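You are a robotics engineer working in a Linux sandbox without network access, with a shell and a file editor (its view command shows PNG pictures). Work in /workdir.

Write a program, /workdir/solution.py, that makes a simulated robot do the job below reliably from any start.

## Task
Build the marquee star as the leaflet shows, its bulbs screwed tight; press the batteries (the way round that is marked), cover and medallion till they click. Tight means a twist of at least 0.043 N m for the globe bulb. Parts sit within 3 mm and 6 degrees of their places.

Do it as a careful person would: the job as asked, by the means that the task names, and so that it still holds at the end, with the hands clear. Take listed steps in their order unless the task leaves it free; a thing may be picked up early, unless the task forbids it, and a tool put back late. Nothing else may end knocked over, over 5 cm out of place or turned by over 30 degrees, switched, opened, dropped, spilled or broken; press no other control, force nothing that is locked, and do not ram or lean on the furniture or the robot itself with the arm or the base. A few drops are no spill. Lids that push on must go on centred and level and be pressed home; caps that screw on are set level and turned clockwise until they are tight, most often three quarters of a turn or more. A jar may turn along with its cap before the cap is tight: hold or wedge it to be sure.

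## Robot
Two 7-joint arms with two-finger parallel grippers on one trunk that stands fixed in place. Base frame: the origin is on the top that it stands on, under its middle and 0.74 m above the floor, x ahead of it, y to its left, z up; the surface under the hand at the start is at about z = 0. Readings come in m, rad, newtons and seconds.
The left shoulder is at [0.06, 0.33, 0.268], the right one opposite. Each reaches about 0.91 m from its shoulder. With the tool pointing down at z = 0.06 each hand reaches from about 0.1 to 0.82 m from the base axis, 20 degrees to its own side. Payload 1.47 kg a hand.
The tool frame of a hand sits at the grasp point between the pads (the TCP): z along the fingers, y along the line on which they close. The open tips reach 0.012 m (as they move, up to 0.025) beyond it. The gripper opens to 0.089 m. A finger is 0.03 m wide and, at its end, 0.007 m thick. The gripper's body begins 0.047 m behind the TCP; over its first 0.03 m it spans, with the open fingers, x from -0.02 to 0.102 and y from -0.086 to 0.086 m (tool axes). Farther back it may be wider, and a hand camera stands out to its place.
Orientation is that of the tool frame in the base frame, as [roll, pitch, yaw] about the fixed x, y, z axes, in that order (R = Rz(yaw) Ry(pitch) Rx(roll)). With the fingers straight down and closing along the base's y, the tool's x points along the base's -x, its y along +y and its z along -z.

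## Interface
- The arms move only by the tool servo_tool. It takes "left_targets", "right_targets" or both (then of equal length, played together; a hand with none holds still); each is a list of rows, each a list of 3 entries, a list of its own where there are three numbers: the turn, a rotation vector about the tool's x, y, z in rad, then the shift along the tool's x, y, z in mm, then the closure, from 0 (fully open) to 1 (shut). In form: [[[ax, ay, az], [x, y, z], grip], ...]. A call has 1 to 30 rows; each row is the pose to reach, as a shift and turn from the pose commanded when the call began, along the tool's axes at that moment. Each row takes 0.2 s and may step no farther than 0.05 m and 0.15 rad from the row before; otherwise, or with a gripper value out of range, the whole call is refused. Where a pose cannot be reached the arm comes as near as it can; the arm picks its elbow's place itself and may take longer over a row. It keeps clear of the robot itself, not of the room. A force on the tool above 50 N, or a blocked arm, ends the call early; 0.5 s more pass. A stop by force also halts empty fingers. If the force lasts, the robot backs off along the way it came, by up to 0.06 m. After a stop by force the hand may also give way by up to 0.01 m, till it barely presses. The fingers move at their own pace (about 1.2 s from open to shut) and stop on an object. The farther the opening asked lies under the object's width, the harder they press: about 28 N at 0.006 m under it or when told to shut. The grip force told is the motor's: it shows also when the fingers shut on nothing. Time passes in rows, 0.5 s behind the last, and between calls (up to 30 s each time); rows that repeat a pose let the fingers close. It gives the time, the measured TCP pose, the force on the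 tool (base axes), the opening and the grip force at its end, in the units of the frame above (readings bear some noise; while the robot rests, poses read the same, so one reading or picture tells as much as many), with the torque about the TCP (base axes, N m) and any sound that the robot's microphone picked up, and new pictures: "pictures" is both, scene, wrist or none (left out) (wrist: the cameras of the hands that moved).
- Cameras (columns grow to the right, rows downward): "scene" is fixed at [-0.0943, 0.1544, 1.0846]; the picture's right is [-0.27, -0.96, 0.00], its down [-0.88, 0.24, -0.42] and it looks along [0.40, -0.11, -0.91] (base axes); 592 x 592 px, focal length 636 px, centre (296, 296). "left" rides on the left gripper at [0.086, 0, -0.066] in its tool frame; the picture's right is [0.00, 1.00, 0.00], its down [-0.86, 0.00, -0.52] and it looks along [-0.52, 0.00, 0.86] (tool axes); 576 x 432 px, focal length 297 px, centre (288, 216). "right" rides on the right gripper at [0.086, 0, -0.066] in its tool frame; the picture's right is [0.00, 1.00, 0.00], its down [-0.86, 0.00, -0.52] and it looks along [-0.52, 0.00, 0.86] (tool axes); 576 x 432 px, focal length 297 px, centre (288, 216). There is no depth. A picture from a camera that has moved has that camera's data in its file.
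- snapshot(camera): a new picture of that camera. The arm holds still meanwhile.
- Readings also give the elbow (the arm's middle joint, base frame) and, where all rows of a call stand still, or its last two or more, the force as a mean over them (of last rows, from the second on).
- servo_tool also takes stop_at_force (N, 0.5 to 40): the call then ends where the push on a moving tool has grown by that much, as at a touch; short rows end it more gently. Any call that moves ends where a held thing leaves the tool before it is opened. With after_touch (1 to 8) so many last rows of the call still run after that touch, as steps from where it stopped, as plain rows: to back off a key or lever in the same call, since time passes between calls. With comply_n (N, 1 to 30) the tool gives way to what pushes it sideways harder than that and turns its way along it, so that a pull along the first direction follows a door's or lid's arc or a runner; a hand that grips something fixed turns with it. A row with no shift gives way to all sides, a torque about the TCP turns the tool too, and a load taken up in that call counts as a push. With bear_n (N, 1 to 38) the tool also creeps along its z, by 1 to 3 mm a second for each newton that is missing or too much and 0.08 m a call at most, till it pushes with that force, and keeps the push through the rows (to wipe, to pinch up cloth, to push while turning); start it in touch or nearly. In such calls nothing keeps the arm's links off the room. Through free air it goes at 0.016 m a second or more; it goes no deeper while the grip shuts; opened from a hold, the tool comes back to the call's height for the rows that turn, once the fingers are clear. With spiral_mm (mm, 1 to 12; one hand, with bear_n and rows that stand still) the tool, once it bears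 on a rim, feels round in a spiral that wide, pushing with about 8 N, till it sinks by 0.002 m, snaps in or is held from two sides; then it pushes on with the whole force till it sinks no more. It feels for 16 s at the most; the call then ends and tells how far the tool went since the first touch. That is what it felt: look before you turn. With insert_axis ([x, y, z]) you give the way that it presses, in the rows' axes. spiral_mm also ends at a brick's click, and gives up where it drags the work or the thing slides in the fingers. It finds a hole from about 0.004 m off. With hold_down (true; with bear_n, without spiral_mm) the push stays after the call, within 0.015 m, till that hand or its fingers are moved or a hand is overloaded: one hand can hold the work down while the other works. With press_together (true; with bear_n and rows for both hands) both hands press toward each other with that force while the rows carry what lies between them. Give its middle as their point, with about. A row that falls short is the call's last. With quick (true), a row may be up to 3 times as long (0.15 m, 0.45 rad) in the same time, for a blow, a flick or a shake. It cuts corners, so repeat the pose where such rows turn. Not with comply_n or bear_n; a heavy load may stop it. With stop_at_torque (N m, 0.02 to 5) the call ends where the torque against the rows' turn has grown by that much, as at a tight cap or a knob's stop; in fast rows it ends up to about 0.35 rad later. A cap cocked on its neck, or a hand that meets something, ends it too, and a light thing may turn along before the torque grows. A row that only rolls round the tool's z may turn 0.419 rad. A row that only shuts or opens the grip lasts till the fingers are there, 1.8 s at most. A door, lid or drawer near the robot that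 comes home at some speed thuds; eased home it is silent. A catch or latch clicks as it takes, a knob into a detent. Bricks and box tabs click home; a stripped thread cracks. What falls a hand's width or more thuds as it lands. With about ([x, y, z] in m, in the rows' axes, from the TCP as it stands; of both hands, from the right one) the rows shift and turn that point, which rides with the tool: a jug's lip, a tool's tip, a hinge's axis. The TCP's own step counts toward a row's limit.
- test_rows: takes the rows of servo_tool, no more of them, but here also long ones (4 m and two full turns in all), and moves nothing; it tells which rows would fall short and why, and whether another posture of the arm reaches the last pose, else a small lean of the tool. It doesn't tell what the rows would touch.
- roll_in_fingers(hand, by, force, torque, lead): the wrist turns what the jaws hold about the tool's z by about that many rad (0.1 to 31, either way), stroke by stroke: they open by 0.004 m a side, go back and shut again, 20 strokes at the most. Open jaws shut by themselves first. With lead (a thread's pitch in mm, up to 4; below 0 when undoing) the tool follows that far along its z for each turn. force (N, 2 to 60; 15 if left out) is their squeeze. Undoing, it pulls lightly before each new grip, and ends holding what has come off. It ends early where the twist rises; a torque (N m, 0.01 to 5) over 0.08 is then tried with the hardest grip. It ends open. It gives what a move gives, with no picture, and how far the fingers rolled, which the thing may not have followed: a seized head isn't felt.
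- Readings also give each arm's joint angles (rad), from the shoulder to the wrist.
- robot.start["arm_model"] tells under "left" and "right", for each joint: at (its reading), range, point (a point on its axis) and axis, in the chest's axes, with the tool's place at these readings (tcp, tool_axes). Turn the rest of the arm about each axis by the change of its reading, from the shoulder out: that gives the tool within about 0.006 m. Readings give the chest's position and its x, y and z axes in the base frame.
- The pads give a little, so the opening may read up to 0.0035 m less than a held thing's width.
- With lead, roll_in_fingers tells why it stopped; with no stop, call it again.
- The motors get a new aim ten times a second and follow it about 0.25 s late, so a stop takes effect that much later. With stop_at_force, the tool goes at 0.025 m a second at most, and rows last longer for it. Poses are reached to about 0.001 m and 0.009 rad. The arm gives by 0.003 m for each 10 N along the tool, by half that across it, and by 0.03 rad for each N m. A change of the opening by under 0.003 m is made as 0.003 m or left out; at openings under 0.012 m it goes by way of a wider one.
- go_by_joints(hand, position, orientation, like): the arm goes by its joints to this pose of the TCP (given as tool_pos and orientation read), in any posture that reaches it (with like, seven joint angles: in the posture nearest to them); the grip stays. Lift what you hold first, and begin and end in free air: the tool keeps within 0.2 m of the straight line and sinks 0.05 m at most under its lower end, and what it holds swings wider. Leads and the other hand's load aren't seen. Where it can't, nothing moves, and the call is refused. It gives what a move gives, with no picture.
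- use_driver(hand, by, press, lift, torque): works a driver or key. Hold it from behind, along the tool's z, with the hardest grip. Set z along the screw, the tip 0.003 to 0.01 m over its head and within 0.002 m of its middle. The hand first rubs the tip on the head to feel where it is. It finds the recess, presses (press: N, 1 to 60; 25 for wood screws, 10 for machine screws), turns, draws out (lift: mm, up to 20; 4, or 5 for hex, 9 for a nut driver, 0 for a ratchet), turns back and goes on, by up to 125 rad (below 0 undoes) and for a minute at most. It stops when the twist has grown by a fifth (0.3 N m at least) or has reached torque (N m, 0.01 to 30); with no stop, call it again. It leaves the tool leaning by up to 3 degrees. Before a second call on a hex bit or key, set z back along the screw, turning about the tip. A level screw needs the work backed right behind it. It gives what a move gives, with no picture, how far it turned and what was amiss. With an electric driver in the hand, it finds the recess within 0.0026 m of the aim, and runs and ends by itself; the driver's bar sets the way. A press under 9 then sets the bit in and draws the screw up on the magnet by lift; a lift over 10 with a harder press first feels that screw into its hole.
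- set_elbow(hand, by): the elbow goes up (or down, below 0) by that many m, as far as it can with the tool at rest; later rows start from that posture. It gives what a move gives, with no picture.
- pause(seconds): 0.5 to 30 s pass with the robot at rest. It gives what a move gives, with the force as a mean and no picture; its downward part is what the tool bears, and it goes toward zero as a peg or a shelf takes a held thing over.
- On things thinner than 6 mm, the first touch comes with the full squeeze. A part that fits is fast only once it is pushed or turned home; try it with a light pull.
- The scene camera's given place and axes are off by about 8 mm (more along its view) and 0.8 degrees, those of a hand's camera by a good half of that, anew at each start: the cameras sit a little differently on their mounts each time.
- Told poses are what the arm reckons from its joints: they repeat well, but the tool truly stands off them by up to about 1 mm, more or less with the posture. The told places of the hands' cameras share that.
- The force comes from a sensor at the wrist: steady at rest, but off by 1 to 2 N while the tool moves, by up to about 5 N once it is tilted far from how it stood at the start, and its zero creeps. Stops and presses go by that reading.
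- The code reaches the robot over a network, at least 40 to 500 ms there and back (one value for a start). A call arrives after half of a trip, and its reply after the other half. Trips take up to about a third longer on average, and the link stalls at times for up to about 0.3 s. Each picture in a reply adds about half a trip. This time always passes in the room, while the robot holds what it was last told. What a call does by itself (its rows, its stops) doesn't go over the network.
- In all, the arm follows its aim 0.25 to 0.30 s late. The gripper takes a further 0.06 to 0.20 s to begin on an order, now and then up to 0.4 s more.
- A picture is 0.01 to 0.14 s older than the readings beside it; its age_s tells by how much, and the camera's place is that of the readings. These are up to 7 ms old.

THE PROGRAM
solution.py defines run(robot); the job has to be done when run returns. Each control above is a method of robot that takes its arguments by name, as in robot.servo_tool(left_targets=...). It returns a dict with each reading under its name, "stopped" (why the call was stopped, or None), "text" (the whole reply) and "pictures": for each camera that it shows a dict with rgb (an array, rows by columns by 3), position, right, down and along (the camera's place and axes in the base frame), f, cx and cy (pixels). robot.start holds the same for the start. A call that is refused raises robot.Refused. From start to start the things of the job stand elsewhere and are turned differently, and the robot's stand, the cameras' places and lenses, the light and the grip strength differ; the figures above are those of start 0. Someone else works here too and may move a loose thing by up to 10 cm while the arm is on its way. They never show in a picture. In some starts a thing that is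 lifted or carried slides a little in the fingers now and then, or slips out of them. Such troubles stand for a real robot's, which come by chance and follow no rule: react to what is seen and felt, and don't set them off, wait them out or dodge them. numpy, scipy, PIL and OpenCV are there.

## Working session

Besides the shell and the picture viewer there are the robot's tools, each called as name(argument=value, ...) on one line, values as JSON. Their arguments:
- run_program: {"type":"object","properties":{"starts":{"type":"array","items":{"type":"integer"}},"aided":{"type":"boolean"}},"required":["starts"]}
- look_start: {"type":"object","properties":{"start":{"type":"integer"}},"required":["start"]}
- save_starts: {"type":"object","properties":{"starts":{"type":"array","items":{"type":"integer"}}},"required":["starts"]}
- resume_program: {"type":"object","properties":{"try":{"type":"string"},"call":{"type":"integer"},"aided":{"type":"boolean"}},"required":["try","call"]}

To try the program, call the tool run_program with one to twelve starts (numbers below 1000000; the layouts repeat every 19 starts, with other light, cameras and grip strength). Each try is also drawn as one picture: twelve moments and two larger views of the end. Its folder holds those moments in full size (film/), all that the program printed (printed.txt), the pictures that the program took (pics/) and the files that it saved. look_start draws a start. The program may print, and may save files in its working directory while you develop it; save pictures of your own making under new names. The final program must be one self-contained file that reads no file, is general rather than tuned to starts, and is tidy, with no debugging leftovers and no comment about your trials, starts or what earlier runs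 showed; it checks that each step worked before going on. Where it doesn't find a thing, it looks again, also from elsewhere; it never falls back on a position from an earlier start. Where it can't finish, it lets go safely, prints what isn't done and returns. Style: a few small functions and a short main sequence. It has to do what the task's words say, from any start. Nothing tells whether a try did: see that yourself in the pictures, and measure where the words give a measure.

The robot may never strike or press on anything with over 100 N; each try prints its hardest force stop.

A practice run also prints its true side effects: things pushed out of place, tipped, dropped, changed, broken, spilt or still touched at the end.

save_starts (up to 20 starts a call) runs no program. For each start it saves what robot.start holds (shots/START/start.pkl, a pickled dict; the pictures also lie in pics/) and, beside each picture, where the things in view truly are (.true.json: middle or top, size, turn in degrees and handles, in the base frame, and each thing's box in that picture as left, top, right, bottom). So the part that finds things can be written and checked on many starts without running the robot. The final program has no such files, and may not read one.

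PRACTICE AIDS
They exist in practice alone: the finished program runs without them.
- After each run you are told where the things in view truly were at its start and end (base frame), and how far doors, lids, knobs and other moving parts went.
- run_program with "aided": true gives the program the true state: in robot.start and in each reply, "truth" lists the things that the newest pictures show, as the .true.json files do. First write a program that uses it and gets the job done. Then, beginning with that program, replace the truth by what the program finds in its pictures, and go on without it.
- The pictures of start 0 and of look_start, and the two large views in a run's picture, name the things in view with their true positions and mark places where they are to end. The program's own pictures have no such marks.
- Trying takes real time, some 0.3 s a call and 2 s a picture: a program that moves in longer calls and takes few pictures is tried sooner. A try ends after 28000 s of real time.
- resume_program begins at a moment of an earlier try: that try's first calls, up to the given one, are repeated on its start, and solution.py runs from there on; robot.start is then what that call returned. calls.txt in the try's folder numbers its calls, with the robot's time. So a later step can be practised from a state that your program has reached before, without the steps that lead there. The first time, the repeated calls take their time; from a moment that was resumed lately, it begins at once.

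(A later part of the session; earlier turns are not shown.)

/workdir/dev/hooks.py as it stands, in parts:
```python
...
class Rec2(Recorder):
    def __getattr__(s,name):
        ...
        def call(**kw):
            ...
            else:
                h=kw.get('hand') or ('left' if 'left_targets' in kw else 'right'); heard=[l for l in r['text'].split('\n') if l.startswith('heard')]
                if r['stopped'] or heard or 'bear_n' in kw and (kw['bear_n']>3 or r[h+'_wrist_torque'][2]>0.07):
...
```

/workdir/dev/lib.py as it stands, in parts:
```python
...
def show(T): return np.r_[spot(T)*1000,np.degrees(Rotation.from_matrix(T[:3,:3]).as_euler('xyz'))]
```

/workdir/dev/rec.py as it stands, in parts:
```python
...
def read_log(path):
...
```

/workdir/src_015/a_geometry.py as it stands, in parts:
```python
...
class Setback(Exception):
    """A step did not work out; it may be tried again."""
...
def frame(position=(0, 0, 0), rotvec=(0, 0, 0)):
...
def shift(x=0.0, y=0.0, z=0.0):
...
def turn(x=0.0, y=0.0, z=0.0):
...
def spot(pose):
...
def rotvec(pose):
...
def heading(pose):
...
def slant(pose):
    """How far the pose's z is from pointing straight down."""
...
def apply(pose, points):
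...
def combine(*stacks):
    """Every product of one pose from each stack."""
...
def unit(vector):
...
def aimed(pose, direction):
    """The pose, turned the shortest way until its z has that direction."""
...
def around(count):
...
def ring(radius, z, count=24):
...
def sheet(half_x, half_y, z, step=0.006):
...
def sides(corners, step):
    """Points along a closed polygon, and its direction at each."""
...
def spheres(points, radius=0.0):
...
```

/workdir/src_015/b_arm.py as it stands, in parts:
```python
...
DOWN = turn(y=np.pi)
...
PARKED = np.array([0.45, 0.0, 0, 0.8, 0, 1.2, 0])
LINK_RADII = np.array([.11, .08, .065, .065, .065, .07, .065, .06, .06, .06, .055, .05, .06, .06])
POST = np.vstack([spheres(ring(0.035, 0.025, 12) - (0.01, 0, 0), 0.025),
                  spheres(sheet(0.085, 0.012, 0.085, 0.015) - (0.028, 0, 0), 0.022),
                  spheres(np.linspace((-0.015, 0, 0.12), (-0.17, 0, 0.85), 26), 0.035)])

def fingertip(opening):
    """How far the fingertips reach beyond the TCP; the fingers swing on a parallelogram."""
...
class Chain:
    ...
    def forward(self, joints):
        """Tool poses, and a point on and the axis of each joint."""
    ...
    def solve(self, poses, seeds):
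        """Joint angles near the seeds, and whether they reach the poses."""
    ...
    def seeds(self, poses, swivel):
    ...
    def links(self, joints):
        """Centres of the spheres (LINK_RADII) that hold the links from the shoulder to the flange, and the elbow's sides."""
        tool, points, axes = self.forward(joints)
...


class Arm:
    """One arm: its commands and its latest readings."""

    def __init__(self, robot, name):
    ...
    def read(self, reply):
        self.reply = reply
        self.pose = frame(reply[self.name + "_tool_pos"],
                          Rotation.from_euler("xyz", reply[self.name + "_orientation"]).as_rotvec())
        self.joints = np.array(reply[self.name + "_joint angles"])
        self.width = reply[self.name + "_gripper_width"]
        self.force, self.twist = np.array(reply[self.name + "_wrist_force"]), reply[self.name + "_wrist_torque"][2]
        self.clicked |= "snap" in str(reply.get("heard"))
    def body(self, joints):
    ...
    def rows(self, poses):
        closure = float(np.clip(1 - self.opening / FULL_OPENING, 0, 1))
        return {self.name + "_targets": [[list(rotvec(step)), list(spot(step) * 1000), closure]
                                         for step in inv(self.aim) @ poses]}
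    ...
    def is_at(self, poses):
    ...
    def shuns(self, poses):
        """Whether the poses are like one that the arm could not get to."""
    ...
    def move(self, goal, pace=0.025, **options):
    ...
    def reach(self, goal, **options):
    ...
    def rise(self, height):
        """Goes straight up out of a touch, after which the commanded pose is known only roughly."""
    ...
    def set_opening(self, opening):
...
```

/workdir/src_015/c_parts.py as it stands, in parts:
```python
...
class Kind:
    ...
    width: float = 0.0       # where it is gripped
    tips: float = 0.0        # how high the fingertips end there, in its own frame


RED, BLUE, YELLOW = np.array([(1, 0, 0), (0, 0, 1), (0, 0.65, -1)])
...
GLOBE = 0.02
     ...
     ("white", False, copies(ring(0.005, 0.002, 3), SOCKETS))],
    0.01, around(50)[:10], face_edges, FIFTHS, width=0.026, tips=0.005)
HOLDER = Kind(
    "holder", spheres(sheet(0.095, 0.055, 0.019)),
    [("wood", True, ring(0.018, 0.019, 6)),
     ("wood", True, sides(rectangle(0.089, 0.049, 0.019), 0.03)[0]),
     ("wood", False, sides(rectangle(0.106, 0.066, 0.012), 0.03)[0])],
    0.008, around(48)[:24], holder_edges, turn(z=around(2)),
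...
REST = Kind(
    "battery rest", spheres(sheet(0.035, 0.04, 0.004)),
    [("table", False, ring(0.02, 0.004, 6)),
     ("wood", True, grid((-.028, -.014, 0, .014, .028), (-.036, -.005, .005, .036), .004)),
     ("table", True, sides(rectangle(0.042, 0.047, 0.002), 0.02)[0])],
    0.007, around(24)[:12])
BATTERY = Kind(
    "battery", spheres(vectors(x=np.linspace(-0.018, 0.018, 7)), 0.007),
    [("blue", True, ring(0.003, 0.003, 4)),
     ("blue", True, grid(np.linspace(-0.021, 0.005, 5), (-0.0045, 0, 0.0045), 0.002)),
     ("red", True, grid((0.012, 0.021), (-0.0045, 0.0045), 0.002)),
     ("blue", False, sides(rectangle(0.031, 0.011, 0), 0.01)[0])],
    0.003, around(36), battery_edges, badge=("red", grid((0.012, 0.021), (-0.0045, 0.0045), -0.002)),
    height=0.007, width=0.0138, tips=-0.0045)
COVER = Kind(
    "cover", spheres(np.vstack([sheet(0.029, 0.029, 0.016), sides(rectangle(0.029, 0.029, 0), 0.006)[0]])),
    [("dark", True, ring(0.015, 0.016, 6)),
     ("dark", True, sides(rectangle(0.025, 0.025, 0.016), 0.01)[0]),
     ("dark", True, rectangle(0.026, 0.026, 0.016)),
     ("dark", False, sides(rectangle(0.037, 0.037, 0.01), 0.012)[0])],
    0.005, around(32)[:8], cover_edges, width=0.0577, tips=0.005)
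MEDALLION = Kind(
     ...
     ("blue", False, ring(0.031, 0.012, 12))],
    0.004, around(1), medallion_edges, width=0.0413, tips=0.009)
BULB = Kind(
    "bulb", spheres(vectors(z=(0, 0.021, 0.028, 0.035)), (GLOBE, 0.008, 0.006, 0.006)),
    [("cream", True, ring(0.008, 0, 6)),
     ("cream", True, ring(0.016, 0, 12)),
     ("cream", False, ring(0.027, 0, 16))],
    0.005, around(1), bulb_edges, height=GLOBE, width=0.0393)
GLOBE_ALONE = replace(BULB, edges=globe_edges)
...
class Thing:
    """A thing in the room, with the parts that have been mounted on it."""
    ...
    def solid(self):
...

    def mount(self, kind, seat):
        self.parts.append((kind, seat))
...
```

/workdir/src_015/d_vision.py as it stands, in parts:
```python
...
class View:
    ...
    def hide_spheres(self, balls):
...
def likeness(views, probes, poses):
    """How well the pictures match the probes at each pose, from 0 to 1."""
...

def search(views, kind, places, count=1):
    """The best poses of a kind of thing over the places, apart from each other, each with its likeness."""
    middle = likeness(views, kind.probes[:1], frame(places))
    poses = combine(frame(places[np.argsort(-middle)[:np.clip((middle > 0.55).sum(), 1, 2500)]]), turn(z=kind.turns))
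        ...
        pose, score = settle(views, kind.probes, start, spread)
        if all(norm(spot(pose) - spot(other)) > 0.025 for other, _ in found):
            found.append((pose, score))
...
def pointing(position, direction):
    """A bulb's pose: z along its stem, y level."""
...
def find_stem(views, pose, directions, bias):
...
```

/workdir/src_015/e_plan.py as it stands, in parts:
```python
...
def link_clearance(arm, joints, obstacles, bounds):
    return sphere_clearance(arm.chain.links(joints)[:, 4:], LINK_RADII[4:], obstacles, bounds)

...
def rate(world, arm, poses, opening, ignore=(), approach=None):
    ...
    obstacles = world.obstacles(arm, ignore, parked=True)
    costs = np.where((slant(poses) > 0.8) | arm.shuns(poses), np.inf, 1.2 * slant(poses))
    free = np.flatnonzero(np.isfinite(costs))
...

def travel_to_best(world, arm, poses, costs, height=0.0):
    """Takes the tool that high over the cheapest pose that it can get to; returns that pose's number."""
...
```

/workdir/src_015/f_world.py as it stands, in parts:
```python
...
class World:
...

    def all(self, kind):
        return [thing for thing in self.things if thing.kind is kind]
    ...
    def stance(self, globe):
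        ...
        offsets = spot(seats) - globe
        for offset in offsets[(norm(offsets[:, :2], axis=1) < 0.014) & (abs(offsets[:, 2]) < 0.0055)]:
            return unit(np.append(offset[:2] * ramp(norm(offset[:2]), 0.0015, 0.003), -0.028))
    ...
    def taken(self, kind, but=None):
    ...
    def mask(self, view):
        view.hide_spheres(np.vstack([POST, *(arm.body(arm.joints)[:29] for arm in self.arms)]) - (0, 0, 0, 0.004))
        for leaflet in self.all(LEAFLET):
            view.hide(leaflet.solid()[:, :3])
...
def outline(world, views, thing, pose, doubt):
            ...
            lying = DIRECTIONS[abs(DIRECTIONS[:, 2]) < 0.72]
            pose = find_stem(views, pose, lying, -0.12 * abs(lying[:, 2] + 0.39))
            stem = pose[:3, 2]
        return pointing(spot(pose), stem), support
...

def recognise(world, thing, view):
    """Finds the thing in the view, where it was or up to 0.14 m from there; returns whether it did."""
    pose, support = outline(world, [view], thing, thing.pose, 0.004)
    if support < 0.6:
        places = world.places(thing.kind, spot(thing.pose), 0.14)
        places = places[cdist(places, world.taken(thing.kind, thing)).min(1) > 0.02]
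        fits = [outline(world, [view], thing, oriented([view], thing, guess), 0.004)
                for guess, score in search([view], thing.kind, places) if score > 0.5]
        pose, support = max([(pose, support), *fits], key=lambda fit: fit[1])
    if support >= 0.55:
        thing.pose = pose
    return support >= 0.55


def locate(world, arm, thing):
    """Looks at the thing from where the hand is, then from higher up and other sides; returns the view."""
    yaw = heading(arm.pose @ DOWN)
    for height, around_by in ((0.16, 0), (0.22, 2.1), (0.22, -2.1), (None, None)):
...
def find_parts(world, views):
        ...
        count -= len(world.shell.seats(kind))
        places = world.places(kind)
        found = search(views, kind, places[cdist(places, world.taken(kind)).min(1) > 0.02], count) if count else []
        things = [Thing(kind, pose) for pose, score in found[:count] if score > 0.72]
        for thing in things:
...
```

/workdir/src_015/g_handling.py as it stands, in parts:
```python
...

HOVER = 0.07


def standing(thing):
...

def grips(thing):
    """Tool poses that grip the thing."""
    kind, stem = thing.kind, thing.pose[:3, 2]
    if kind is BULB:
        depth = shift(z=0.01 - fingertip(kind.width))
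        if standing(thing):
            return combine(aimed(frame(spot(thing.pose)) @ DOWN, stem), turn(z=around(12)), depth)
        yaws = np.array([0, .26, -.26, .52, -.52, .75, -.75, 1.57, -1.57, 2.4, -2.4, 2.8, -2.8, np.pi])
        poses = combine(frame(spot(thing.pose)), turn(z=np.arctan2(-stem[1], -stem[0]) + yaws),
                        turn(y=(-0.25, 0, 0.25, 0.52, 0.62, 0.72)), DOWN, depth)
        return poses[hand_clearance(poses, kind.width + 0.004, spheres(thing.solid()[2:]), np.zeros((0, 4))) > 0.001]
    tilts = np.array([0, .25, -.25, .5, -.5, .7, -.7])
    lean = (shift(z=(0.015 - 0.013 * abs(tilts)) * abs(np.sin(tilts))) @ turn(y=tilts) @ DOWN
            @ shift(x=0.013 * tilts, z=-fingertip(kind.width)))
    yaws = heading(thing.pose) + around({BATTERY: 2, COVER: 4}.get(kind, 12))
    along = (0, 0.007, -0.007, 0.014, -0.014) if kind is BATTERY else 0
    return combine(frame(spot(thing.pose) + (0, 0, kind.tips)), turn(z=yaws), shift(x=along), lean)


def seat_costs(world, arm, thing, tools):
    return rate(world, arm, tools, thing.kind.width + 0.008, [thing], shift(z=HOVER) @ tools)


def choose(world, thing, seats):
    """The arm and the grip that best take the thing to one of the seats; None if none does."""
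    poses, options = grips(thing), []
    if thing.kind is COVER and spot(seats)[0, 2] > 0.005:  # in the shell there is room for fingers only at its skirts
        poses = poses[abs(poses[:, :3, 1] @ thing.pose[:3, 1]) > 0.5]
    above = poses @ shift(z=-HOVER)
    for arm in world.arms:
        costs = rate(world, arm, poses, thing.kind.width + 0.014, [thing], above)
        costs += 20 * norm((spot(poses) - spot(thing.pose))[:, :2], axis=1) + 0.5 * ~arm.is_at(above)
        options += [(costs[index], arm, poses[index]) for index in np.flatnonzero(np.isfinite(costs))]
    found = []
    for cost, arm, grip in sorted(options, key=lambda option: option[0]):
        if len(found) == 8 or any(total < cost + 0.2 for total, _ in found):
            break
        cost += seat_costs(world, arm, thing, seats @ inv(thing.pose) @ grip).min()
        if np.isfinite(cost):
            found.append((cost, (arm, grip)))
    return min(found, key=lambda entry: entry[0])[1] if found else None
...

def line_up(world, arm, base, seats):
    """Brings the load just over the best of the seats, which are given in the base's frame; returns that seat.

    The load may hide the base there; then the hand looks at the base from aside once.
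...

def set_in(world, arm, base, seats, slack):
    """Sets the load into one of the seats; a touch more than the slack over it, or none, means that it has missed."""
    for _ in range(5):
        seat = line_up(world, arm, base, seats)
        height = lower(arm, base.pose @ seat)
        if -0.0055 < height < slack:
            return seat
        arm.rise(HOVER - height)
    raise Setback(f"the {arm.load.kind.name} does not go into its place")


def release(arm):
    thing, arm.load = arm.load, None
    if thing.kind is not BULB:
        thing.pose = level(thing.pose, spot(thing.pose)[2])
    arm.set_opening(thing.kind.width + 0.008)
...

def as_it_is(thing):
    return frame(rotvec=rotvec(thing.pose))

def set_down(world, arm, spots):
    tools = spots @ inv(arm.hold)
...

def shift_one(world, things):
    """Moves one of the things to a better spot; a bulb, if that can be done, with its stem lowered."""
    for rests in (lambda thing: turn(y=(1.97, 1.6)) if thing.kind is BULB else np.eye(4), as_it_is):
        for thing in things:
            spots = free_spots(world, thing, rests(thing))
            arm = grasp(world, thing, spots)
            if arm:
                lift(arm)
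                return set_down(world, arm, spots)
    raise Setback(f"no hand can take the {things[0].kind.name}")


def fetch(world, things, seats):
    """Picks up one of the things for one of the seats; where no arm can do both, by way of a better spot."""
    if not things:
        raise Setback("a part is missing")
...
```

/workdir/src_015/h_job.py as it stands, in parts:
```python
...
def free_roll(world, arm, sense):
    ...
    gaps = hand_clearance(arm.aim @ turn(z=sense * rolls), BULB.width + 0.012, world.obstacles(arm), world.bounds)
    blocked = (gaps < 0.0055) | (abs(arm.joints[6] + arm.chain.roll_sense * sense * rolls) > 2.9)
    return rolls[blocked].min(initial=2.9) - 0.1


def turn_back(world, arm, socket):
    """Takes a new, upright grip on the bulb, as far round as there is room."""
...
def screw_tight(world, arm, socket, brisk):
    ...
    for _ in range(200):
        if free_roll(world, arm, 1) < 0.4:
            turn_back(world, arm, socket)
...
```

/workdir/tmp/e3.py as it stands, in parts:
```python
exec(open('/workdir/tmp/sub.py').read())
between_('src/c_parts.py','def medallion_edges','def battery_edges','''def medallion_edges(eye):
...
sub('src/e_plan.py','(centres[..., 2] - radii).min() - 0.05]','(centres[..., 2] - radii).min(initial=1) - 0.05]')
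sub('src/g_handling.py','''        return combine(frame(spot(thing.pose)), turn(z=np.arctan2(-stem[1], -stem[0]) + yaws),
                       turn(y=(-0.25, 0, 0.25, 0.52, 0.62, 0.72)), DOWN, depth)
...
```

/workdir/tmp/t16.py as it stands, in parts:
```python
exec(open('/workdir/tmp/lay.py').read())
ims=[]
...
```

View /workdir/tmp/m.png

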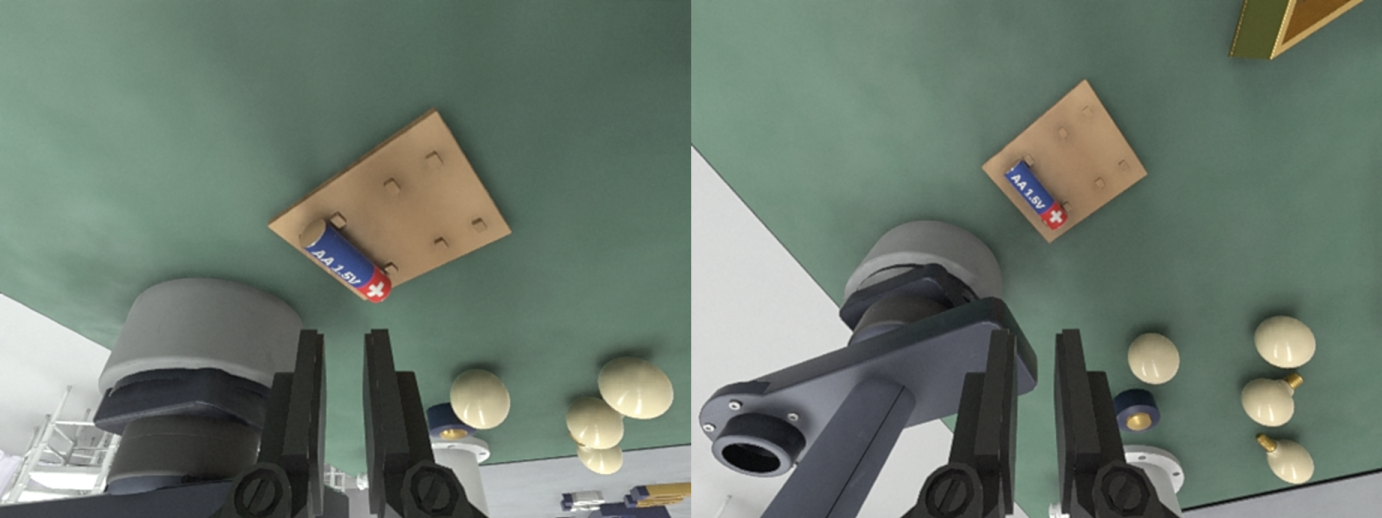

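```bash
cd /workdir && cat tmp/sub.py && cat > tmp/e1.py <<'E'
exec(open('/workdir/tmp/sub.py').read())
B,C,D,E_,F,G,H=('src/%s.py'%n for n in ('b_arm','c_parts','d_vision','e_plan','f_world','g_handling','h_job'))
sub(B,'''LINK_RADII = np.array([.11, .08, .065, .065, .065, .07, .065, .06, .06, .06, .055, .05, .06, .06])
POST = np.vstack([spheres(ring(0.035, 0.025, 12) - (0.01, 0, 0), 0.025),
                  spheres(sheet(0.085, 0.012, 0.085, 0.015) - (0.028, 0, 0), 0.022),
''','''LINK_RADII = np.array([.06, .06, .06, .06, .065, .065, .065, .07, .065, .06, .06, .06, .055, .05, .06, .06])
UPPER_ARM = 6     # so many of these belong to the shoulder and the upper arm
POST = np.vstack([spheres(np.vstack([ring(0.035, 0.02, 12), ring(0.02, 0.065, 8)]) - (0.01, 0, 0), 0.025),
                  spheres(sheet(0.097, 0.02, 0.098, 0.01) - (0.028, 0, 0), 0.009),
''')
between_(B,'''        """Centres of the spheres (LINK_RADII)''','''

class Arm:''','''        """Centres of the spheres (LINK_RADII) that hold the shoulder's bulge, the links and the elbow's sides."""
        tool, points, axes = self.forward(joints)
        knots = np.stack([points[:, 0], points[:, 3], points[:, 5], points[:, 6], spot(tool @ shift(z=-0.19))], 1)
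        place = np.array([0, .25, .5, .75, 1, 1.2, 1.4, 1.6, 1.8, 2, 3, 4])
        line = np.maximum(0, 1 - abs(place[:, None] - np.arange(5))) @ knots
        bulge = line[:, :2] + 0.055 * self.axes[0, 2] * axes[:, 1:2]
        return np.concatenate([bulge, line, points[:, 3:4] + np.array([[-0.075], [0.075]]) * axes[:, 3:4]], 1)
''')
sub(E_,'arm.chain.links(joints)[:, 4:], LINK_RADII[4:]','arm.chain.links(joints)[:, UPPER_ARM:], LINK_RADII[UPPER_ARM:]')
sub(F,'''        view.hide_spheres(np.vstack([POST, *(arm.body(arm.joints)[:29] for arm in self.arms)]) - (0, 0, 0, 0.004))
''','''        trunks = [arm.body(arm.joints)[:len(arm.pedestal) + UPPER_ARM] for arm in self.arms]
        view.hide_spheres(np.vstack([POST, *trunks]) - (0, 0, 0, 0.002))
''')
sub(E_,'''np.where((slant(poses) > 0.8) | arm.shuns(poses), np.inf, 1.2 * slant(poses))''','''np.where((slant(poses) > 1.2) | arm.shuns(poses), np.inf, 0.7 * slant(poses) + 0.6 * slant(poses) ** 2)''')
sub(E_,'''def travel_to_best(world, arm, poses, costs, height=0.0):''','''def travel_to_best(world, arm, poses, costs, height=0.0):''')
# searching beside known things
sub(D,'''def search(views, kind, places, count=1):
    """The best poses of a kind of thing over the places, apart from each other, each with its likeness."""
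''','''def search(views, kind, places, count=1, taken=()):
    """The best poses of a kind of thing over the places, apart from each other and the taken spots, with their likeness."""
''')
sub(D,'''all(norm(spot(pose) - spot(other)) > 0.025 for other, _ in found):''','''all(norm(spot(pose) - other) > 0.025 for other in (*taken, *(spot(other) for other, _ in found))):''')
sub(F,'''            pose = find_stem(views, pose, lying, -0.12 * abs(lying[:, 2] + 0.39))
''','''            pose = find_stem(views, pose, lying, -0.1 * abs(lying[:, 2] + 0.39) - 0.06 * norm(lying - thing.pose[:3, 2], axis=1))
''')
between_(F,'''def recognise(''','''

def locate(''','''def recognise(world, thing, view):
    """Finds the thing in the view, where it was or up to 0.14 m from there; returns whether it did."""
    pose, support = outline(world, [view], thing, thing.pose, 0.004)
    if support < 0.6:
        found = search([view], thing.kind, world.places(thing.kind, spot(thing.pose), 0.14), 1, world.taken(thing.kind, thing))
        for guess in (guess for guess, score in found if score > 0.5):
            other, better = outline(world, [view], thing, oriented([view], thing, guess), 0.004)
            if better > max(support, 0.7 if norm(spot(other) - spot(thing.pose)) > 0.02 else 0):
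                pose, support = other, better
    if support >= 0.55:
        thing.pose = pose
    return support >= 0.55
''')
sub(F,'''        places = world.places(kind)
        found = search(views, kind, places[cdist(places, world.taken(kind)).min(1) > 0.02], count) if count else []
''','''        found = search(views, kind, world.places(kind), count, world.taken(kind)) if count else []
''')
sub(F,'''        for offset in offsets[(norm(offsets[:, :2], axis=1) < 0.014) & (abs(offsets[:, 2]) < 0.0055)]:''','''        for offset in offsets[(norm(offsets[:, :2], axis=1) < 0.014) & (abs(offsets[:, 2] + 0.001) < 0.007)]:''')
# grips
sub(C,'''    tips: float = 0.0        # how high the fingertips end there, in its own frame
''','''    tips: float = 0.0        # how high the fingertips end there, in its own frame
    leeway: tuple = ()       # by how much a grip may be shifted along the tool's x and z and turned about them
''')
sub(C,'width=0.026, tips=0.005)','width=0.026, tips=0.005, leeway=(0.005, 0.003, 0, 0.26))')
sub(C,'height=0.007, width=0.0138, tips=-0.0045)','height=0.007, width=0.0138, tips=-0.0045, leeway=(0.003, 0.002, 0.22, 0))')
sub(C,'cover_edges, width=0.0577, tips=0.005)','cover_edges, width=0.0577, tips=0.005, leeway=(0.012, 0.003, 0, 0))')
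sub(C,'medallion_edges, width=0.0413, tips=0.009)','medallion_edges, width=0.0413, tips=0.009, leeway=(0.006, 0.004, 0, 0.26))')
sub(C,'bulb_edges, height=GLOBE, width=0.0393)','bulb_edges, height=GLOBE, width=0.0393, tips=-0.01, leeway=(0.007, 0.004, 0.3, 0.4))')
between_(G,'''def grips(thing):''','''

def line_up(''','''def grips(thing):
    """Tool poses that grip the thing."""
    kind, stem = thing.kind, thing.pose[:3, 2]
    if kind is BULB:
        depth = shift(z=-kind.tips - fingertip(kind.width))
        if standing(thing):
            return combine(aimed(frame(spot(thing.pose)) @ DOWN, stem), turn(z=around(12)), depth)
        yaws = np.array([0, .26, -.26, .52, -.52, .8, -.8, 1.57, -1.57, 2.35, -2.35, 2.75, -2.75, np.pi])
        tilts = np.array([-.25, 0, .25, .5, .65, .8, .95, 1.1])
        return combine(frame(spot(thing.pose)), turn(z=np.arctan2(-stem[1], -stem[0]) + yaws),
                       shift(z=0.006 * abs(np.sin(tilts))) @ turn(y=tilts), DOWN, depth)
    tilts = np.array([0, .25, -.25, .5, -.5, .7, -.7])
    lean = (shift(z=(0.015 - 0.013 * abs(tilts)) * abs(np.sin(tilts))) @ turn(y=tilts) @ DOWN
            @ shift(x=0.013 * tilts, z=-fingertip(kind.width)))
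    yaws = heading(thing.pose) + around({BATTERY: 2, COVER: 4}.get(kind, 12))
    along = (0, 0.007, -0.007, 0.014, -0.014) if kind is BATTERY else 0
    return combine(frame(spot(thing.pose) + (0, 0, kind.tips)), turn(z=yaws), shift(x=along), lean)


def cramped_grips(thing):
    """Many more grips, a little off centre, shallower or askew, for a thing that has little room round it."""
    poses, middle = np.resize(grips(thing), (1500, 4, 4)), shift(z=fingertip(thing.kind.width) + min(0, thing.kind.tips))
    along, deeper, roll, yaw = (np.random.default_rng(0).uniform(-1, 1, (1500, 4)) * thing.kind.leeway).T
    return poses @ middle @ turn(x=roll, z=yaw) @ shift(x=along, z=deeper) @ inv(middle)


def approach(grip, height=HOVER):
    """The tool pose that much higher than the grip, on the way in to it: midway between straight down and straight ahead."""
    back = height / (1 + np.cos(slant(grip)))
    return shift(z=back) @ grip @ shift(z=-back)


def seat_costs(world, arm, thing, tools):
    return rate(world, arm, tools, thing.kind.width + 0.008, [thing], shift(z=HOVER) @ tools) + 0.6 * slant(tools) ** 2


def best_grip(world, thing, seats, poses, opening):
    """The arm, the one of the grips and the opening that best take the thing to one of the seats; None if none does."""
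    if thing.kind is BULB:
        poses = poses[hand_clearance(poses, BULB.width + 0.004, spheres(thing.solid()[2:]), np.zeros((0, 4))) > 0.001]
    if thing.kind is COVER and spot(seats)[0, 2] > 0.005:  # in the shell there is room for fingers only at its skirts
        poses = poses[abs(poses[:, :3, 1] @ thing.pose[:3, 1]) > 0.5]
    tools = (seats @ inv(thing.pose))[None] @ poses[:, None]
    least, options = slant(tools).min(1, initial=np.pi), []
    for arm in world.arms:
        costs = rate(world, arm, poses, opening, [thing], approach(poses)) + 0.5 * ~arm.is_at(approach(poses))
        costs += 20 * norm((spot(poses) - spot(thing.pose))[:, :2], axis=1)
        options += [(costs[i] + 0.7 * least[i] + 1.2 * least[i] ** 2, costs[i], arm, i) for i in np.flatnonzero(np.isfinite(costs))]
    found = []
    for bound, cost, arm, index in sorted(options, key=lambda option: option[0])[:150]:
        if len(found) == 8 or any(total < bound + 0.2 for total, _ in found):
            break
        cost += seat_costs(world, arm, thing, tools[index]).min()
        if np.isfinite(cost):
            found.append((cost, (arm, poses[index], opening)))
    return min(found, key=lambda entry: entry[0])[1] if found else None


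def choose(world, thing, seats):
    return (best_grip(world, thing, seats, grips(thing), thing.kind.width + 0.014)
            or best_grip(world, thing, seats, cramped_grips(thing), thing.kind.width + 0.009))


def close_on(world, arm, thing, grip):
    """Goes straight in to the grip and shuts the fingers if the thing is still there; else comes back out."""
    opening, expected = arm.opening, thing.solid()
    arm.reach(approach(grip, 0.045))
    blocked = arm.move(grip, pace=0.005, stop_at_force=4)
    if recognise(world, thing, world.look(arm)) and abs(thing.solid() - expected).max() < 0.005 and not blocked:
        arm.set_opening(0)
        if abs(arm.width - thing.kind.width) < 0.003:
            hold = inv(arm.pose) @ thing.pose
            arm.load, arm.clicked = thing, False
            arm.gripped = arm.hold = shift(y=-hold[1, 3]) @ hold
            return True
        arm.set_opening(opening)
    arm.barred.append(grip)
    arm.reach(approach(grip))
    return False


def grasp(world, thing, seats):
    """Grips the thing so that it can go on to one of the seats; returns the arm, or None if there is no such grip."""
    seen = False
    for _ in range(12):
        choice = choose(world, thing, seats)
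        if choice is None:
            return None
        arm, grip, opening = choice
        ready = seen and arm.is_at(approach(grip))
        arm.set_opening(opening)
        if travel(world, arm, approach(grip), grip):
            if ready and close_on(world, arm, thing, grip):
                return arm
            locate(world, arm, thing)
            seen = True
    raise Setback(f"can't get a grip on the {thing.kind.name}")


def lift(arm):
    """Lifts the load clear: straight out of a hole, else back the way that the hand came."""
    start = arm.aim
    arm.reach(shift(z=0.012) @ start, pace=0.004, stop_at_force=8)
    arm.reach(approach(start, HOVER + 0.01))
''')
between_(G,'''def set_in(''','''

def release(''','''def set_in(world, arm, base, seats, slack):
    """Sets the load into one of the seats; a touch more than the slack over it, or none, means that it has missed.

    After a miss it tries a little to each side, and then looks again.
    """
    for _ in range(4):
        seat = line_up(world, arm, base, seats)
        for offset in (np.zeros(3), *ring(0.0016, 0, 5)[[0, 2, 4, 1, 3]]):
            height = lower(arm, frame(offset) @ base.pose @ seat)
            if -0.0055 < height < slack:
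                return seat
            arm.rise(max(0.006, 0.018 - height))
        arm.rise(HOVER - 0.018)
    raise Setback(f"the {arm.load.kind.name} does not go into its place")
''')
E
python tmp/e1.py
```

```text
def sub(f,a,b):
    f='/workdir/'+f
    s=open(f).read(); assert s.count(a)==1,(f,s.count(a),a); open(f,'w').write(s.replace(a,b))
def between_(f,a,b,new):
    f='/workdir/'+f
    s=open(f).read(); i=s.index(a); j=s.index(b,i) if b else len(s); open(f,'w').write(s[:i]+new+s[j:])
```

```bash
cd /workdir && cat > tmp/e2.py <<'E'
exec(open('/workdir/tmp/sub.py').read())
B,C,D,E_,F,G,H=('src/%s.py'%n for n in ('b_arm','c_parts','d_vision','e_plan','f_world','g_handling','h_job'))
sub(C,'''    def mount(self, kind, seat):''','''    def has_left(self, pose):
        return abs(self.solid() - Thing(self.kind, pose).solid()).max() > 0.005

    def mount(self, kind, seat):''')
sub(G,'''    opening, expected = arm.opening, thing.solid()''','''    opening, expected = arm.opening, thing.pose''')
sub(G,'''and abs(thing.solid() - expected).max() < 0.005 and not blocked:''','''and not thing.has_left(expected) and not blocked:''')
sub(G,'''    arm.barred.append(grip)
    arm.reach(approach(grip))''','''    arm.reach(approach(grip))''')
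sub(G,'''        arm, grip, opening = choice
''','''        arm, grip, opening, expected = *choice, thing.pose
''')
sub(G,'''            locate(world, arm, thing)
            seen = True
''','''            locate(world, arm, thing)
            seen = True
            if ready and not thing.has_left(expected):
                arm.barred.append(grip)
''')
sub(G,'''    arm.reach(approach(start, HOVER + 0.01))''','''    arm.reach(approach(start))''')
between_(G,'''def as_it_is(''','''def set_down(''','')
between_(G,'''def shift_one(''','''

def fetch(''','''def shift_one(world, things):
    """Moves one of the things to a better spot; a bulb, if that can be done, with its stem lowered."""
    plans = [(thing, LYING) for thing in things if thing.kind is BULB]
    for thing, rest in plans + [(thing, frame(rotvec=rotvec(thing.pose))) for thing in things if not standing(thing)]:
        spots = free_spots(world, thing, rest)
        arm = grasp(world, thing, spots)
        if arm:
            lift(arm)
            return set_down(world, arm, spots)
    world.forget_barred()
    raise Setback(f"no hand can take the {things[0].kind.name}")
''')
sub(G,'''HOVER = 0.07
''','''HOVER = 0.07
LYING = turn(y=1.97)    # a bulb at rest on its globe and its tip
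''')
sub(F,'''    def all(self, kind):''','''    def forget_barred(self):
        for arm in self.arms:
            arm.barred.clear()

    def all(self, kind):''')
sub(H,'''    for arm in world.arms:
        arm.barred.clear()
''','''    world.forget_barred()
''')
sub(H,'''    blocked = (gaps < 0.0055) | (abs(arm.joints[6] + arm.chain.roll_sense * sense * rolls) > 2.9)
''','''    blocked = (gaps < min(0.005, 0.8 * gaps[0])) | (abs(arm.joints[6] + arm.chain.roll_sense * sense * rolls) > 2.9)
''')
sub(H,'''        if free_roll(world, arm, 1) < 0.4:''','''        if free_roll(world, arm, 1) < 0.4 or "out of reach" in arm.reply["text"]:''')
E
python tmp/e2.py
cat > tmp/dry.py <<'E'
# kinematic dry run: planning only
exec(open('/workdir/tmp/lay.py').read())
import traceback
class Fake:
    class Refused(Exception): pass
    def __init__(s,start):
        s.start=start; s.state=dict(start); s.ch={n:Arm(s,n).chain for n in('left','right')}; s.n=0; s.width=None; s.turned=0; s.notes=[]
    def put(s,n,T,q,text=''):
        s.n+=1; s.state=dict(s.state); s.state[n+'_tool_pos']=list(spot(T)); s.state[n+'_orientation']=list(Rotation.from_matrix(T[:3,:3]).as_euler('xyz')); s.state[n+'_joint angles']=list(q); s.state['stopped']=None; s.state['text']=text
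        return s.state
    def go_by_joints(s,hand,position,orientation,like): return s.put(hand,frame(position,Rotation.from_euler('xyz',orientation).as_rotvec()),like)
    def test_rows(s,**kw): return {'text':'ok'}
    def servo_tool(s,**kw):
        n='left' if 'left_targets' in kw else 'right'; rows=kw[n+'_targets']
        T0=frame(s.state[n+'_tool_pos'],Rotation.from_euler('xyz',s.state[n+'_orientation']).as_rotvec()); q=np.array([s.state[n+'_joint angles']]); text=''
        T=T0@frame(np.array(rows[-1][1])/1000,rows[-1][0])
        if kw.get('bear_n')==3: s.turned+=rows[-1][0][2]; T=shift(z=-0.00036*rows[-1][0][2])@T
        q,ok=s.ch[n].solve(T[None],q)
        if not ok[0]: s.notes.append('IK?')
        st=s.put(n,T,q[0]); op=0.0887*(1-rows[-1][2]); st[n+'_gripper_width']=s.width if op<0.001 and s.width else op
        st[n+'_wrist_torque']=[0,0,0.2*(s.turned>19.6)]; st['heard']='snap' if kw.get('bear_n',0)>5 else ''
        return st
def wrap(name,before=None,after=None):
    f=globals()[name]
    def g(*a,**k):
        if before: before(*a,**k)
        r=f(*a,**k)
        if after: after(r,*a,**k)
        return r
    globals()[name]=g
World.look=lambda s,arm:None
def recognise(w,th,v): return True
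def lower(arm,pose):
    arm.move(pose@inv(arm.hold)); arm.load.pose=arm.pose@arm.hold; return 0.0
def note(x): W.robot.notes.append(x)
def _co(w,arm,th,g): w.robot.width=th.kind.width; w.robot.turned=0
wrap('close_on',_co,lambda r,w,arm,th,g:note('%s%s%.0f%s'%(th.kind.name[:2].upper(),arm.name[0],np.degrees(slant(g)),'*'*(_op[0]<th.kind.width+.012))))
_op=[0]; wrap('choose',None,lambda r,*a:_op.__setitem__(0,r[2]) if r else None)
def _rel(arm):
    note('>%.0f'%np.degrees(slant(arm.pose))); th=arm.load
    if th.kind is BULB and not standing(th) and th.pose[2,2]<0: th.pose=pointing(spot(th.pose)*(1,1,0)+(0,0,.0185),unit(np.append(unit(th.pose[:2,2]),-0.23)))
wrap('release',_rel)
wrap('shift_one',lambda *a:note('SHIFT')); wrap('turn_back',lambda *a:note('.'))
wrap('travel',None,lambda r,*a:r or note('NT'))
wrap('mount',None,lambda r,*a:note('|'))
def survey(w,st): pass
def jiggle(w,rng):
    for th in w.things[2:]:
        if th.kind in (HOLDER,REST,BATTERY) or standing(th) or rng.random()<0.4: continue
        for _ in range(50):
            a=rng.uniform(0,6.28); P=shift(*rng.uniform(.03,.1)*np.array([np.cos(a),np.sin(a)]))@th.pose
            if th.kind is BULB: P=pointing(spot(P),apply(turn(z=rng.uniform(0,6.28)),P[None,:3,2])[0])
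            S=Thing(th.kind,P).solid(); O=np.vstack([POST,*(a.pedestal for a in w.arms),*(o.solid() for o in w.things if o is not th)]); O=O[O[:,2]<0.11]
            if (cdist(S[:,:2],O[:,:2])-S[:,3:]-O[:,3]).min()>0.007 and (S[:,:2]@w.table[:,:2].T+w.table[:,2]).max()<-0.02: th.pose=P; break
for arg in sys.argv[1:]:
    n,_,seed=arg.partition(':'); t=time.process_time(); W=w=load(int(n),Fake)
    if seed: jiggle(w,np.random.default_rng(int(seed)))
    try:
        for arm in w.arms: arm.move(shift(z=max(0,0.36-spot(arm.pose)[2]))@arm.pose)
        for kind in still_to_do(w): STEPS[kind](w)
        res='OK'
    except Setback as e: res='FAIL %s %s'%(e,[(t.kind.name,show(t.pose).round().tolist()) for t in w.all(kind)]); pickle.dump(([(t.kind.name,t.pose) for t in w.things],w.shell.parts and [(k.name,p) for k,p in w.shell.parts]),open('/workdir/tmp/fail_%s.pkl'%arg.replace(':','_'),'wb'))
    except Exception: res='CRASH '+traceback.format_exc()
    import re
    print(arg,res,'%.0fs'%(time.process_time()-t),w.robot.n,re.sub(r'(\. )+',lambda m:'.%d '%(len(m[0])//2),' '.join(w.robot.notes)+' '),flush=True)
E
export OMP_NUM_THREADS=1 OPENBLAS_NUM_THREADS=1; (timeout 560 python tmp/dry.py 0 4 12 13 > tmp/a.txt 2>&1 &  timeout 560 python tmp/dry.py 1 8 9 11 > tmp/b.txt 2>&1; wait); cat tmp/a.txt tmp/b.txt
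```

```text
0 OK 65s 525 BAr0 >0 | BAl0 >0 | COl0 >0 | FAl0 >0 | BUl37 >31 BUr0 .6 | BUr37 >33 BUr0 .6 | BUr37 >35 BUr0 .6 | BUl46 >23 BUr0 .6 | SHIFT BUr29* >24 BUr29 >48 BUr0 .6 | MEr0 >0 | 
4 OK 62s 550 BAr0 >0 | BAr0 >0 | COl14 >14 IK? IK? IK? | IK? IK? FAl14 >14 | BUr14 >50 BUl0 .6 | BUr29 >42 BUl0 .6 | BUl39* >37 BUr0 .6 | BUr37 >32 BUr0 .6 | BUr63 >14 BUr0 .12 | MEl29 >29 IK? IK? IK? | 
12 OK 69s 541 BAr29* >29 | BAl0 >0 | COr0 >0 | FAl0 >0 | BUl46 >25 BUr0 .7 | BUl37 >34 BUr0 .7 | BUl14 >57 BUr0 .7 | BUr46 >33 BUr0 .7 | BUr37 >34 BUr0 .7 | MEl14 >14 | 
13 OK 81s 611 BAr0 >0 | BAr0 >0 | COr0 >0 | FAl14 >14 | IK? BUr37 IK? >35 BUr0 .7 | BUl0 >69 BUr0 .7 | BUr37 >32 BUr0 .7 | BUl55* >46 BUr0 .7 | NT BUl63 >15 BUr0 .21 | MEr0 >0 | 
1 OK 88s 509 BAl14 >14 | BAl14 >14 | COr29 >29 | FAr0 >0 | BUr0 .6 | BUr0 >69 BUr0 .6 | BUr46 >25 BUr0 .7 | BUr37 >31 BUr0 .7 | BUr14 >52 BUr11* IK? .1 IK? IK? IK? IK? IK? .1 IK? IK? IK? IK? IK? IK? .1 IK? IK? IK? IK? IK? IK? .1 IK? IK? IK? IK? IK? IK? .1 IK? IK? IK? IK? IK? .1 IK? IK? IK? IK? IK? IK? IK? IK? IK? IK? IK? IK? IK? IK? IK? IK? .1 IK? IK? IK? IK? IK? IK? IK? IK? IK? IK? IK? IK? IK? | IK? MEr0 >0 | 
8 OK 54s 506 BAl0 >0 | BAl0 >0 | COl14 >14 | FAl0 >0 | BUr56* >27 BUr0 .6 | BUl46 >35 BUr0 .6 | BUl29 >40 BUr0 .6 | BUr37 >26 BUr0 .6 | BUr37 >32 BUr0 .6 | MEr14 >14 | 
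9 OK 114s 555 BAl0 >0 | BAl0 >0 | COr0 >0 | FAl0 >0 | BUr0 .7 | BUl63 >27 BUr0 .7 | BUr40* >36 BUr0 .7 | BUl29 >43 BUr0 .7 | SHIFT BUl15* >35 BUr14 >63 BUr0 .7 | MEr0 >0 | 
11 OK 92s 549 BAl31* IK? >31 IK? IK? IK? | BAr0 >0 | NT NT COl0 >0 | FAl0 >0 | BUl37 >30 BUl0 .7 | BUl14 >54 BUr0 .7 | BUr46 >25 BUr0 .7 | BUr14 >54 BUr0 .7 | NT SHIFT BUl14 >15 BUr46 >31 BUr0 .7 | MEl0 >0 | 
```

```bash
cd /workdir && export OMP_NUM_THREADS=1 OPENBLAS_NUM_THREADS=1; grep -h "REFUSED go_by" runs/01[345]_start*/dev.txt | cut -c1-170 | awk 'NR%3==0' | head -30; cat > tmp/t19.py <<'E'
exec(open('/workdir/tmp/lay.py').read())
np.set_printoptions(precision=2)
top=[]
for f in glob.glob('/workdir/runs/01[345]_start*/log.pkl'):
    for name,kw,r in read_log(f)[1:]:
        if not isinstance(r,str) and 'left_joint angles' in r:
            for h in ('left','right'): top.append((r[h+'_joint angles'][3],*r[h+'_joint angles'],*r[h+'_tool_pos']))
top=np.unique(np.round(top,2),axis=0); print(top[-6:,1:])
w=load(1); a=w.arms[1]
for r in (0.16,0.18,0.2,0.22,0.24,0.26):
  for z in (0.082,0.152):
    P=(shift(*(a.chain.shoulder[:2]+r*np.array([.77,.64])),z)@turn(z=0.7)@DOWN)[None]; o=[]
    for sw in (0,0.7,-0.7,1.4,-1.4):
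        q,ok=a.chain.solve(P,a.chain.seeds(P,sw)); o.append('%s q4 %.2f q3 %.1f q2 %.1f q5 %.1f'%('ok' if ok[0] else '--',q[0,3],q[0,2],q[0,1],q[0,4]))
    print(r,z,' | '.join(o))
E
python tmp/t19.py
```

```text
193  260 REFUSED go_by_joints it found no way there; nothing moved
126  232 REFUSED go_by_joints it found no way there; nothing moved
127  235 REFUSED go_by_joints it found no way there; nothing moved
127  235 REFUSED go_by_joints it found no way there; nothing moved
127  235 REFUSED go_by_joints it found no way there; nothing moved
127  235 REFUSED go_by_joints it found no way there; nothing moved
130  248 REFUSED go_by_joints it found no way there; nothing moved
130  248 REFUSED go_by_joints it found no way there; nothing moved
130  248 REFUSED go_by_joints it found no way there; nothing moved
439  710 REFUSED go_by_joints it found no way there; nothing moved
877 1435 REFUSED go_by_joints right load False room 30 23 self 4 11 q [ 1.5  0.1  0.   2.4  0.5  0.7 -1.9] -> [ 0.9  0.4  0.8  2.  -0.2  1.1  0.6]
879 1435 REFUSED go_by_joints right load False room 30 23 self 4 11 q [ 1.5  0.1  0.   2.4  0.5  0.7 -1.9] -> [ 0.9  0.4  0.8  2.  -0.2  1.1  0.6]
890 1468 REFUSED go_by_joints right load False room 30 30 self 1 2 q [0.9 0.  0.8 2.3 0.  1.1 0.3] -> [ 0.9  0.4  0.8  2.  -0.3  1.1  0.3]
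892 1468 REFUSED go_by_joints right load False room 30 30 self 1 2 q [0.9 0.  0.8 2.3 0.  1.1 0.3] -> [ 0.9  0.4  0.8  2.  -0.3  1.1  0.3]
360  538 REFUSED go_by_joints right load True room 30 30 self 30 30 q [ 0.9  0.7  0.1  1.5 -0.4  1.4  2.5] -> [ 0.8  0.5 -0.1  1.7  0.4  1.6 -0.3]
421  738 REFUSED go_by_joints left load True room 30 30 self 30 30 q [ 0.9 -0.2  0.   2.   0.   1.3 -0.2] -> [ 0.9 -0.2 -0.1  2.8 -0.1 -0.3 -2.4]
582  979 REFUSED go_by_joints left load True room 30 30 self 30 30 q [ 0.6 -0.1  0.1  2.1 -1.1  0.5 -2.2] -> [ 0.6  0.1  0.1  2.2 -2.3 -0.4 -2.2]
703 1203 REFUSED go_by_joints right load True room 30 30 self 30 30 q [ 0.5  0.7  0.   1.4  0.2  1.5 -2.7] -> [ 1.2 -0.3  0.1  2.8 -0.5  1.   2.4]
216  322 REFUSED go_by_joints right load True room 30 30 self 30 30 q [ 1.2  0.1 -0.6  2.4 -0.7  0.2  1.1] -> [ 0.8 -0.   0.1  2.4 -0.6  1.2 -0.7]
[[ 0.52 -0.61 -0.54  3.03 -0.4   0.63 -2.23  0.31  0.29  0.08]
 [ 0.13 -0.62 -0.02  3.04  0.06  0.52  2.35  0.34  0.29  0.1 ]
 [ 0.14 -0.61 -0.05  3.04  0.04  0.52  2.36  0.34  0.29  0.1 ]
 [ 0.84 -0.54  0.1   3.07  0.1   0.61 -2.35  0.2   0.15  0.06]
 [ 0.84 -0.47  0.1   3.08  0.1   0.53 -2.35  0.2   0.15  0.05]
 [ 0.84 -0.46  0.1   3.08  0.1   0.52 -2.34  0.2   0.15  0.05]]
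0.16 0.082 -- q4 2.98 q3 -0.0 q2 -1.6 q5 -0.0 | -- q4 2.98 q3 -0.7 q2 -1.6 q5 -0.7 | -- q4 2.98 q3 0.7 q2 -1.6 q5 0.7 | -- q4 2.98 q3 -0.8 q2 -1.6 q5 -0.8 | -- q4 2.98 q3 0.8 q2 -1.6 q5 0.8
0.16 0.152 -- q4 2.98 q3 -0.0 q2 -1.3 q5 -0.0 | -- q4 2.98 q3 -0.4 q2 -1.4 q5 -0.4 | -- q4 2.98 q3 0.4 q2 -1.4 q5 0.4 | -- q4 2.98 q3 -0.5 q2 -1.4 q5 -0.5 | -- q4 2.98 q3 0.5 q2 -1.4 q5 0.5
0.18 0.082 -- q4 2.98 q3 -0.0 q2 -1.2 q5 -0.0 | -- q4 2.98 q3 -0.6 q2 -1.2 q5 -0.7 | -- q4 2.98 q3 0.6 q2 -1.2 q5 0.7 | -- q4 2.98 q3 -0.8 q2 -1.2 q5 -0.8 | -- q4 2.98 q3 0.8 q2 -1.3 q5 0.8
0.18 0.152 -- q4 2.98 q3 -0.0 q2 -1.2 q5 -0.0 | -- q4 2.98 q3 -0.4 q2 -1.2 q5 -0.4 | -- q4 2.98 q3 0.4 q2 -1.2 q5 0.4 | -- q4 2.98 q3 -0.5 q2 -1.3 q5 -0.5 | -- q4 2.98 q3 0.5 q2 -1.3 q5 0.5
0.2 0.082 -- q4 2.98 q3 -0.0 q2 -0.9 q5 -0.0 | -- q4 2.98 q3 -0.6 q2 -1.0 q5 -0.6 | -- q4 2.98 q3 0.6 q2 -1.0 q5 0.6 | -- q4 2.98 q3 -0.8 q2 -1.0 q5 -0.8 | -- q4 2.98 q3 0.8 q2 -1.0 q5 0.8
0.2 0.152 -- q4 2.98 q3 -0.0 q2 -1.0 q5 -0.0 | -- q4 2.98 q3 -0.4 q2 -1.1 q5 -0.4 | -- q4 2.98 q3 0.4 q2 -1.1 q5 0.4 | ok q4 2.97 q3 -0.6 q2 -1.1 q5 -0.5 | ok q4 2.97 q3 0.6 q2 -1.1 q5 0.5
0.22 0.082 -- q4 2.98 q3 -0.0 q2 -0.7 q5 -0.0 | -- q4 2.98 q3 -0.6 q2 -0.8 q5 -0.6 | -- q4 2.98 q3 0.6 q2 -0.8 q5 0.6 | -- q4 2.98 q3 -0.8 q2 -0.8 q5 -0.7 | -- q4 2.98 q3 0.8 q2 -0.8 q5 0.7
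0.22 0.152 -- q4 2.95 q3 -0.0 q2 -0.9 q5 -0.0 | ok q4 2.94 q3 -0.5 q2 -1.0 q5 -0.4 | ok q4 2.94 q3 0.5 q2 -1.0 q5 0.4 | ok q4 2.92 q3 -0.6 q2 -1.0 q5 -0.5 | ok q4 2.92 q3 0.6 q2 -1.0 q5 0.5
0.24 0.082 -- q4 2.98 q3 -0.0 q2 -0.6 q5 -0.0 | -- q4 2.98 q3 -0.6 q2 -0.6 q5 -0.5 | -- q4 2.98 q3 0.6 q2 -0.6 q5 0.5 | -- q4 2.98 q3 -0.8 q2 -0.7 q5 -0.7 | -- q4 2.98 q3 0.8 q2 -0.7 q5 0.7
0.24 0.152 -- q4 2.90 q3 -0.0 q2 -0.8 q5 -0.0 | ok q4 2.88 q3 -0.5 q2 -0.9 q5 -0.4 | ok q4 2.88 q3 0.5 q2 -0.9 q5 0.4 | ok q4 2.87 q3 -0.6 q2 -0.9 q5 -0.5 | ok q4 2.87 q3 0.6 q2 -0.9 q5 0.5
0.26 0.082 -- q4 2.96 q3 -0.0 q2 -0.5 q5 -0.0 | ok q4 2.94 q3 -0.6 q2 -0.5 q5 -0.5 | ok q4 2.94 q3 0.6 q2 -0.5 q5 0.5 | ok q4 2.92 q3 -0.8 q2 -0.6 q5 -0.6 | ok q4 2.92 q3 0.8 q2 -0.6 q5 0.6
0.26 0.152 -- q4 2.85 q3 -0.0 q2 -0.7 q5 -0.0 | ok q4 2.83 q3 -0.5 q2 -0.8 q5 -0.4 | ok q4 2.83 q3 0.5 q2 -0.8 q5 0.4 | ok q4 2.82 q3 -0.7 q2 -0.8 q5 -0.5 | ok q4 2.82 q3 0.7 q2 -0.8 q5 0.5
```

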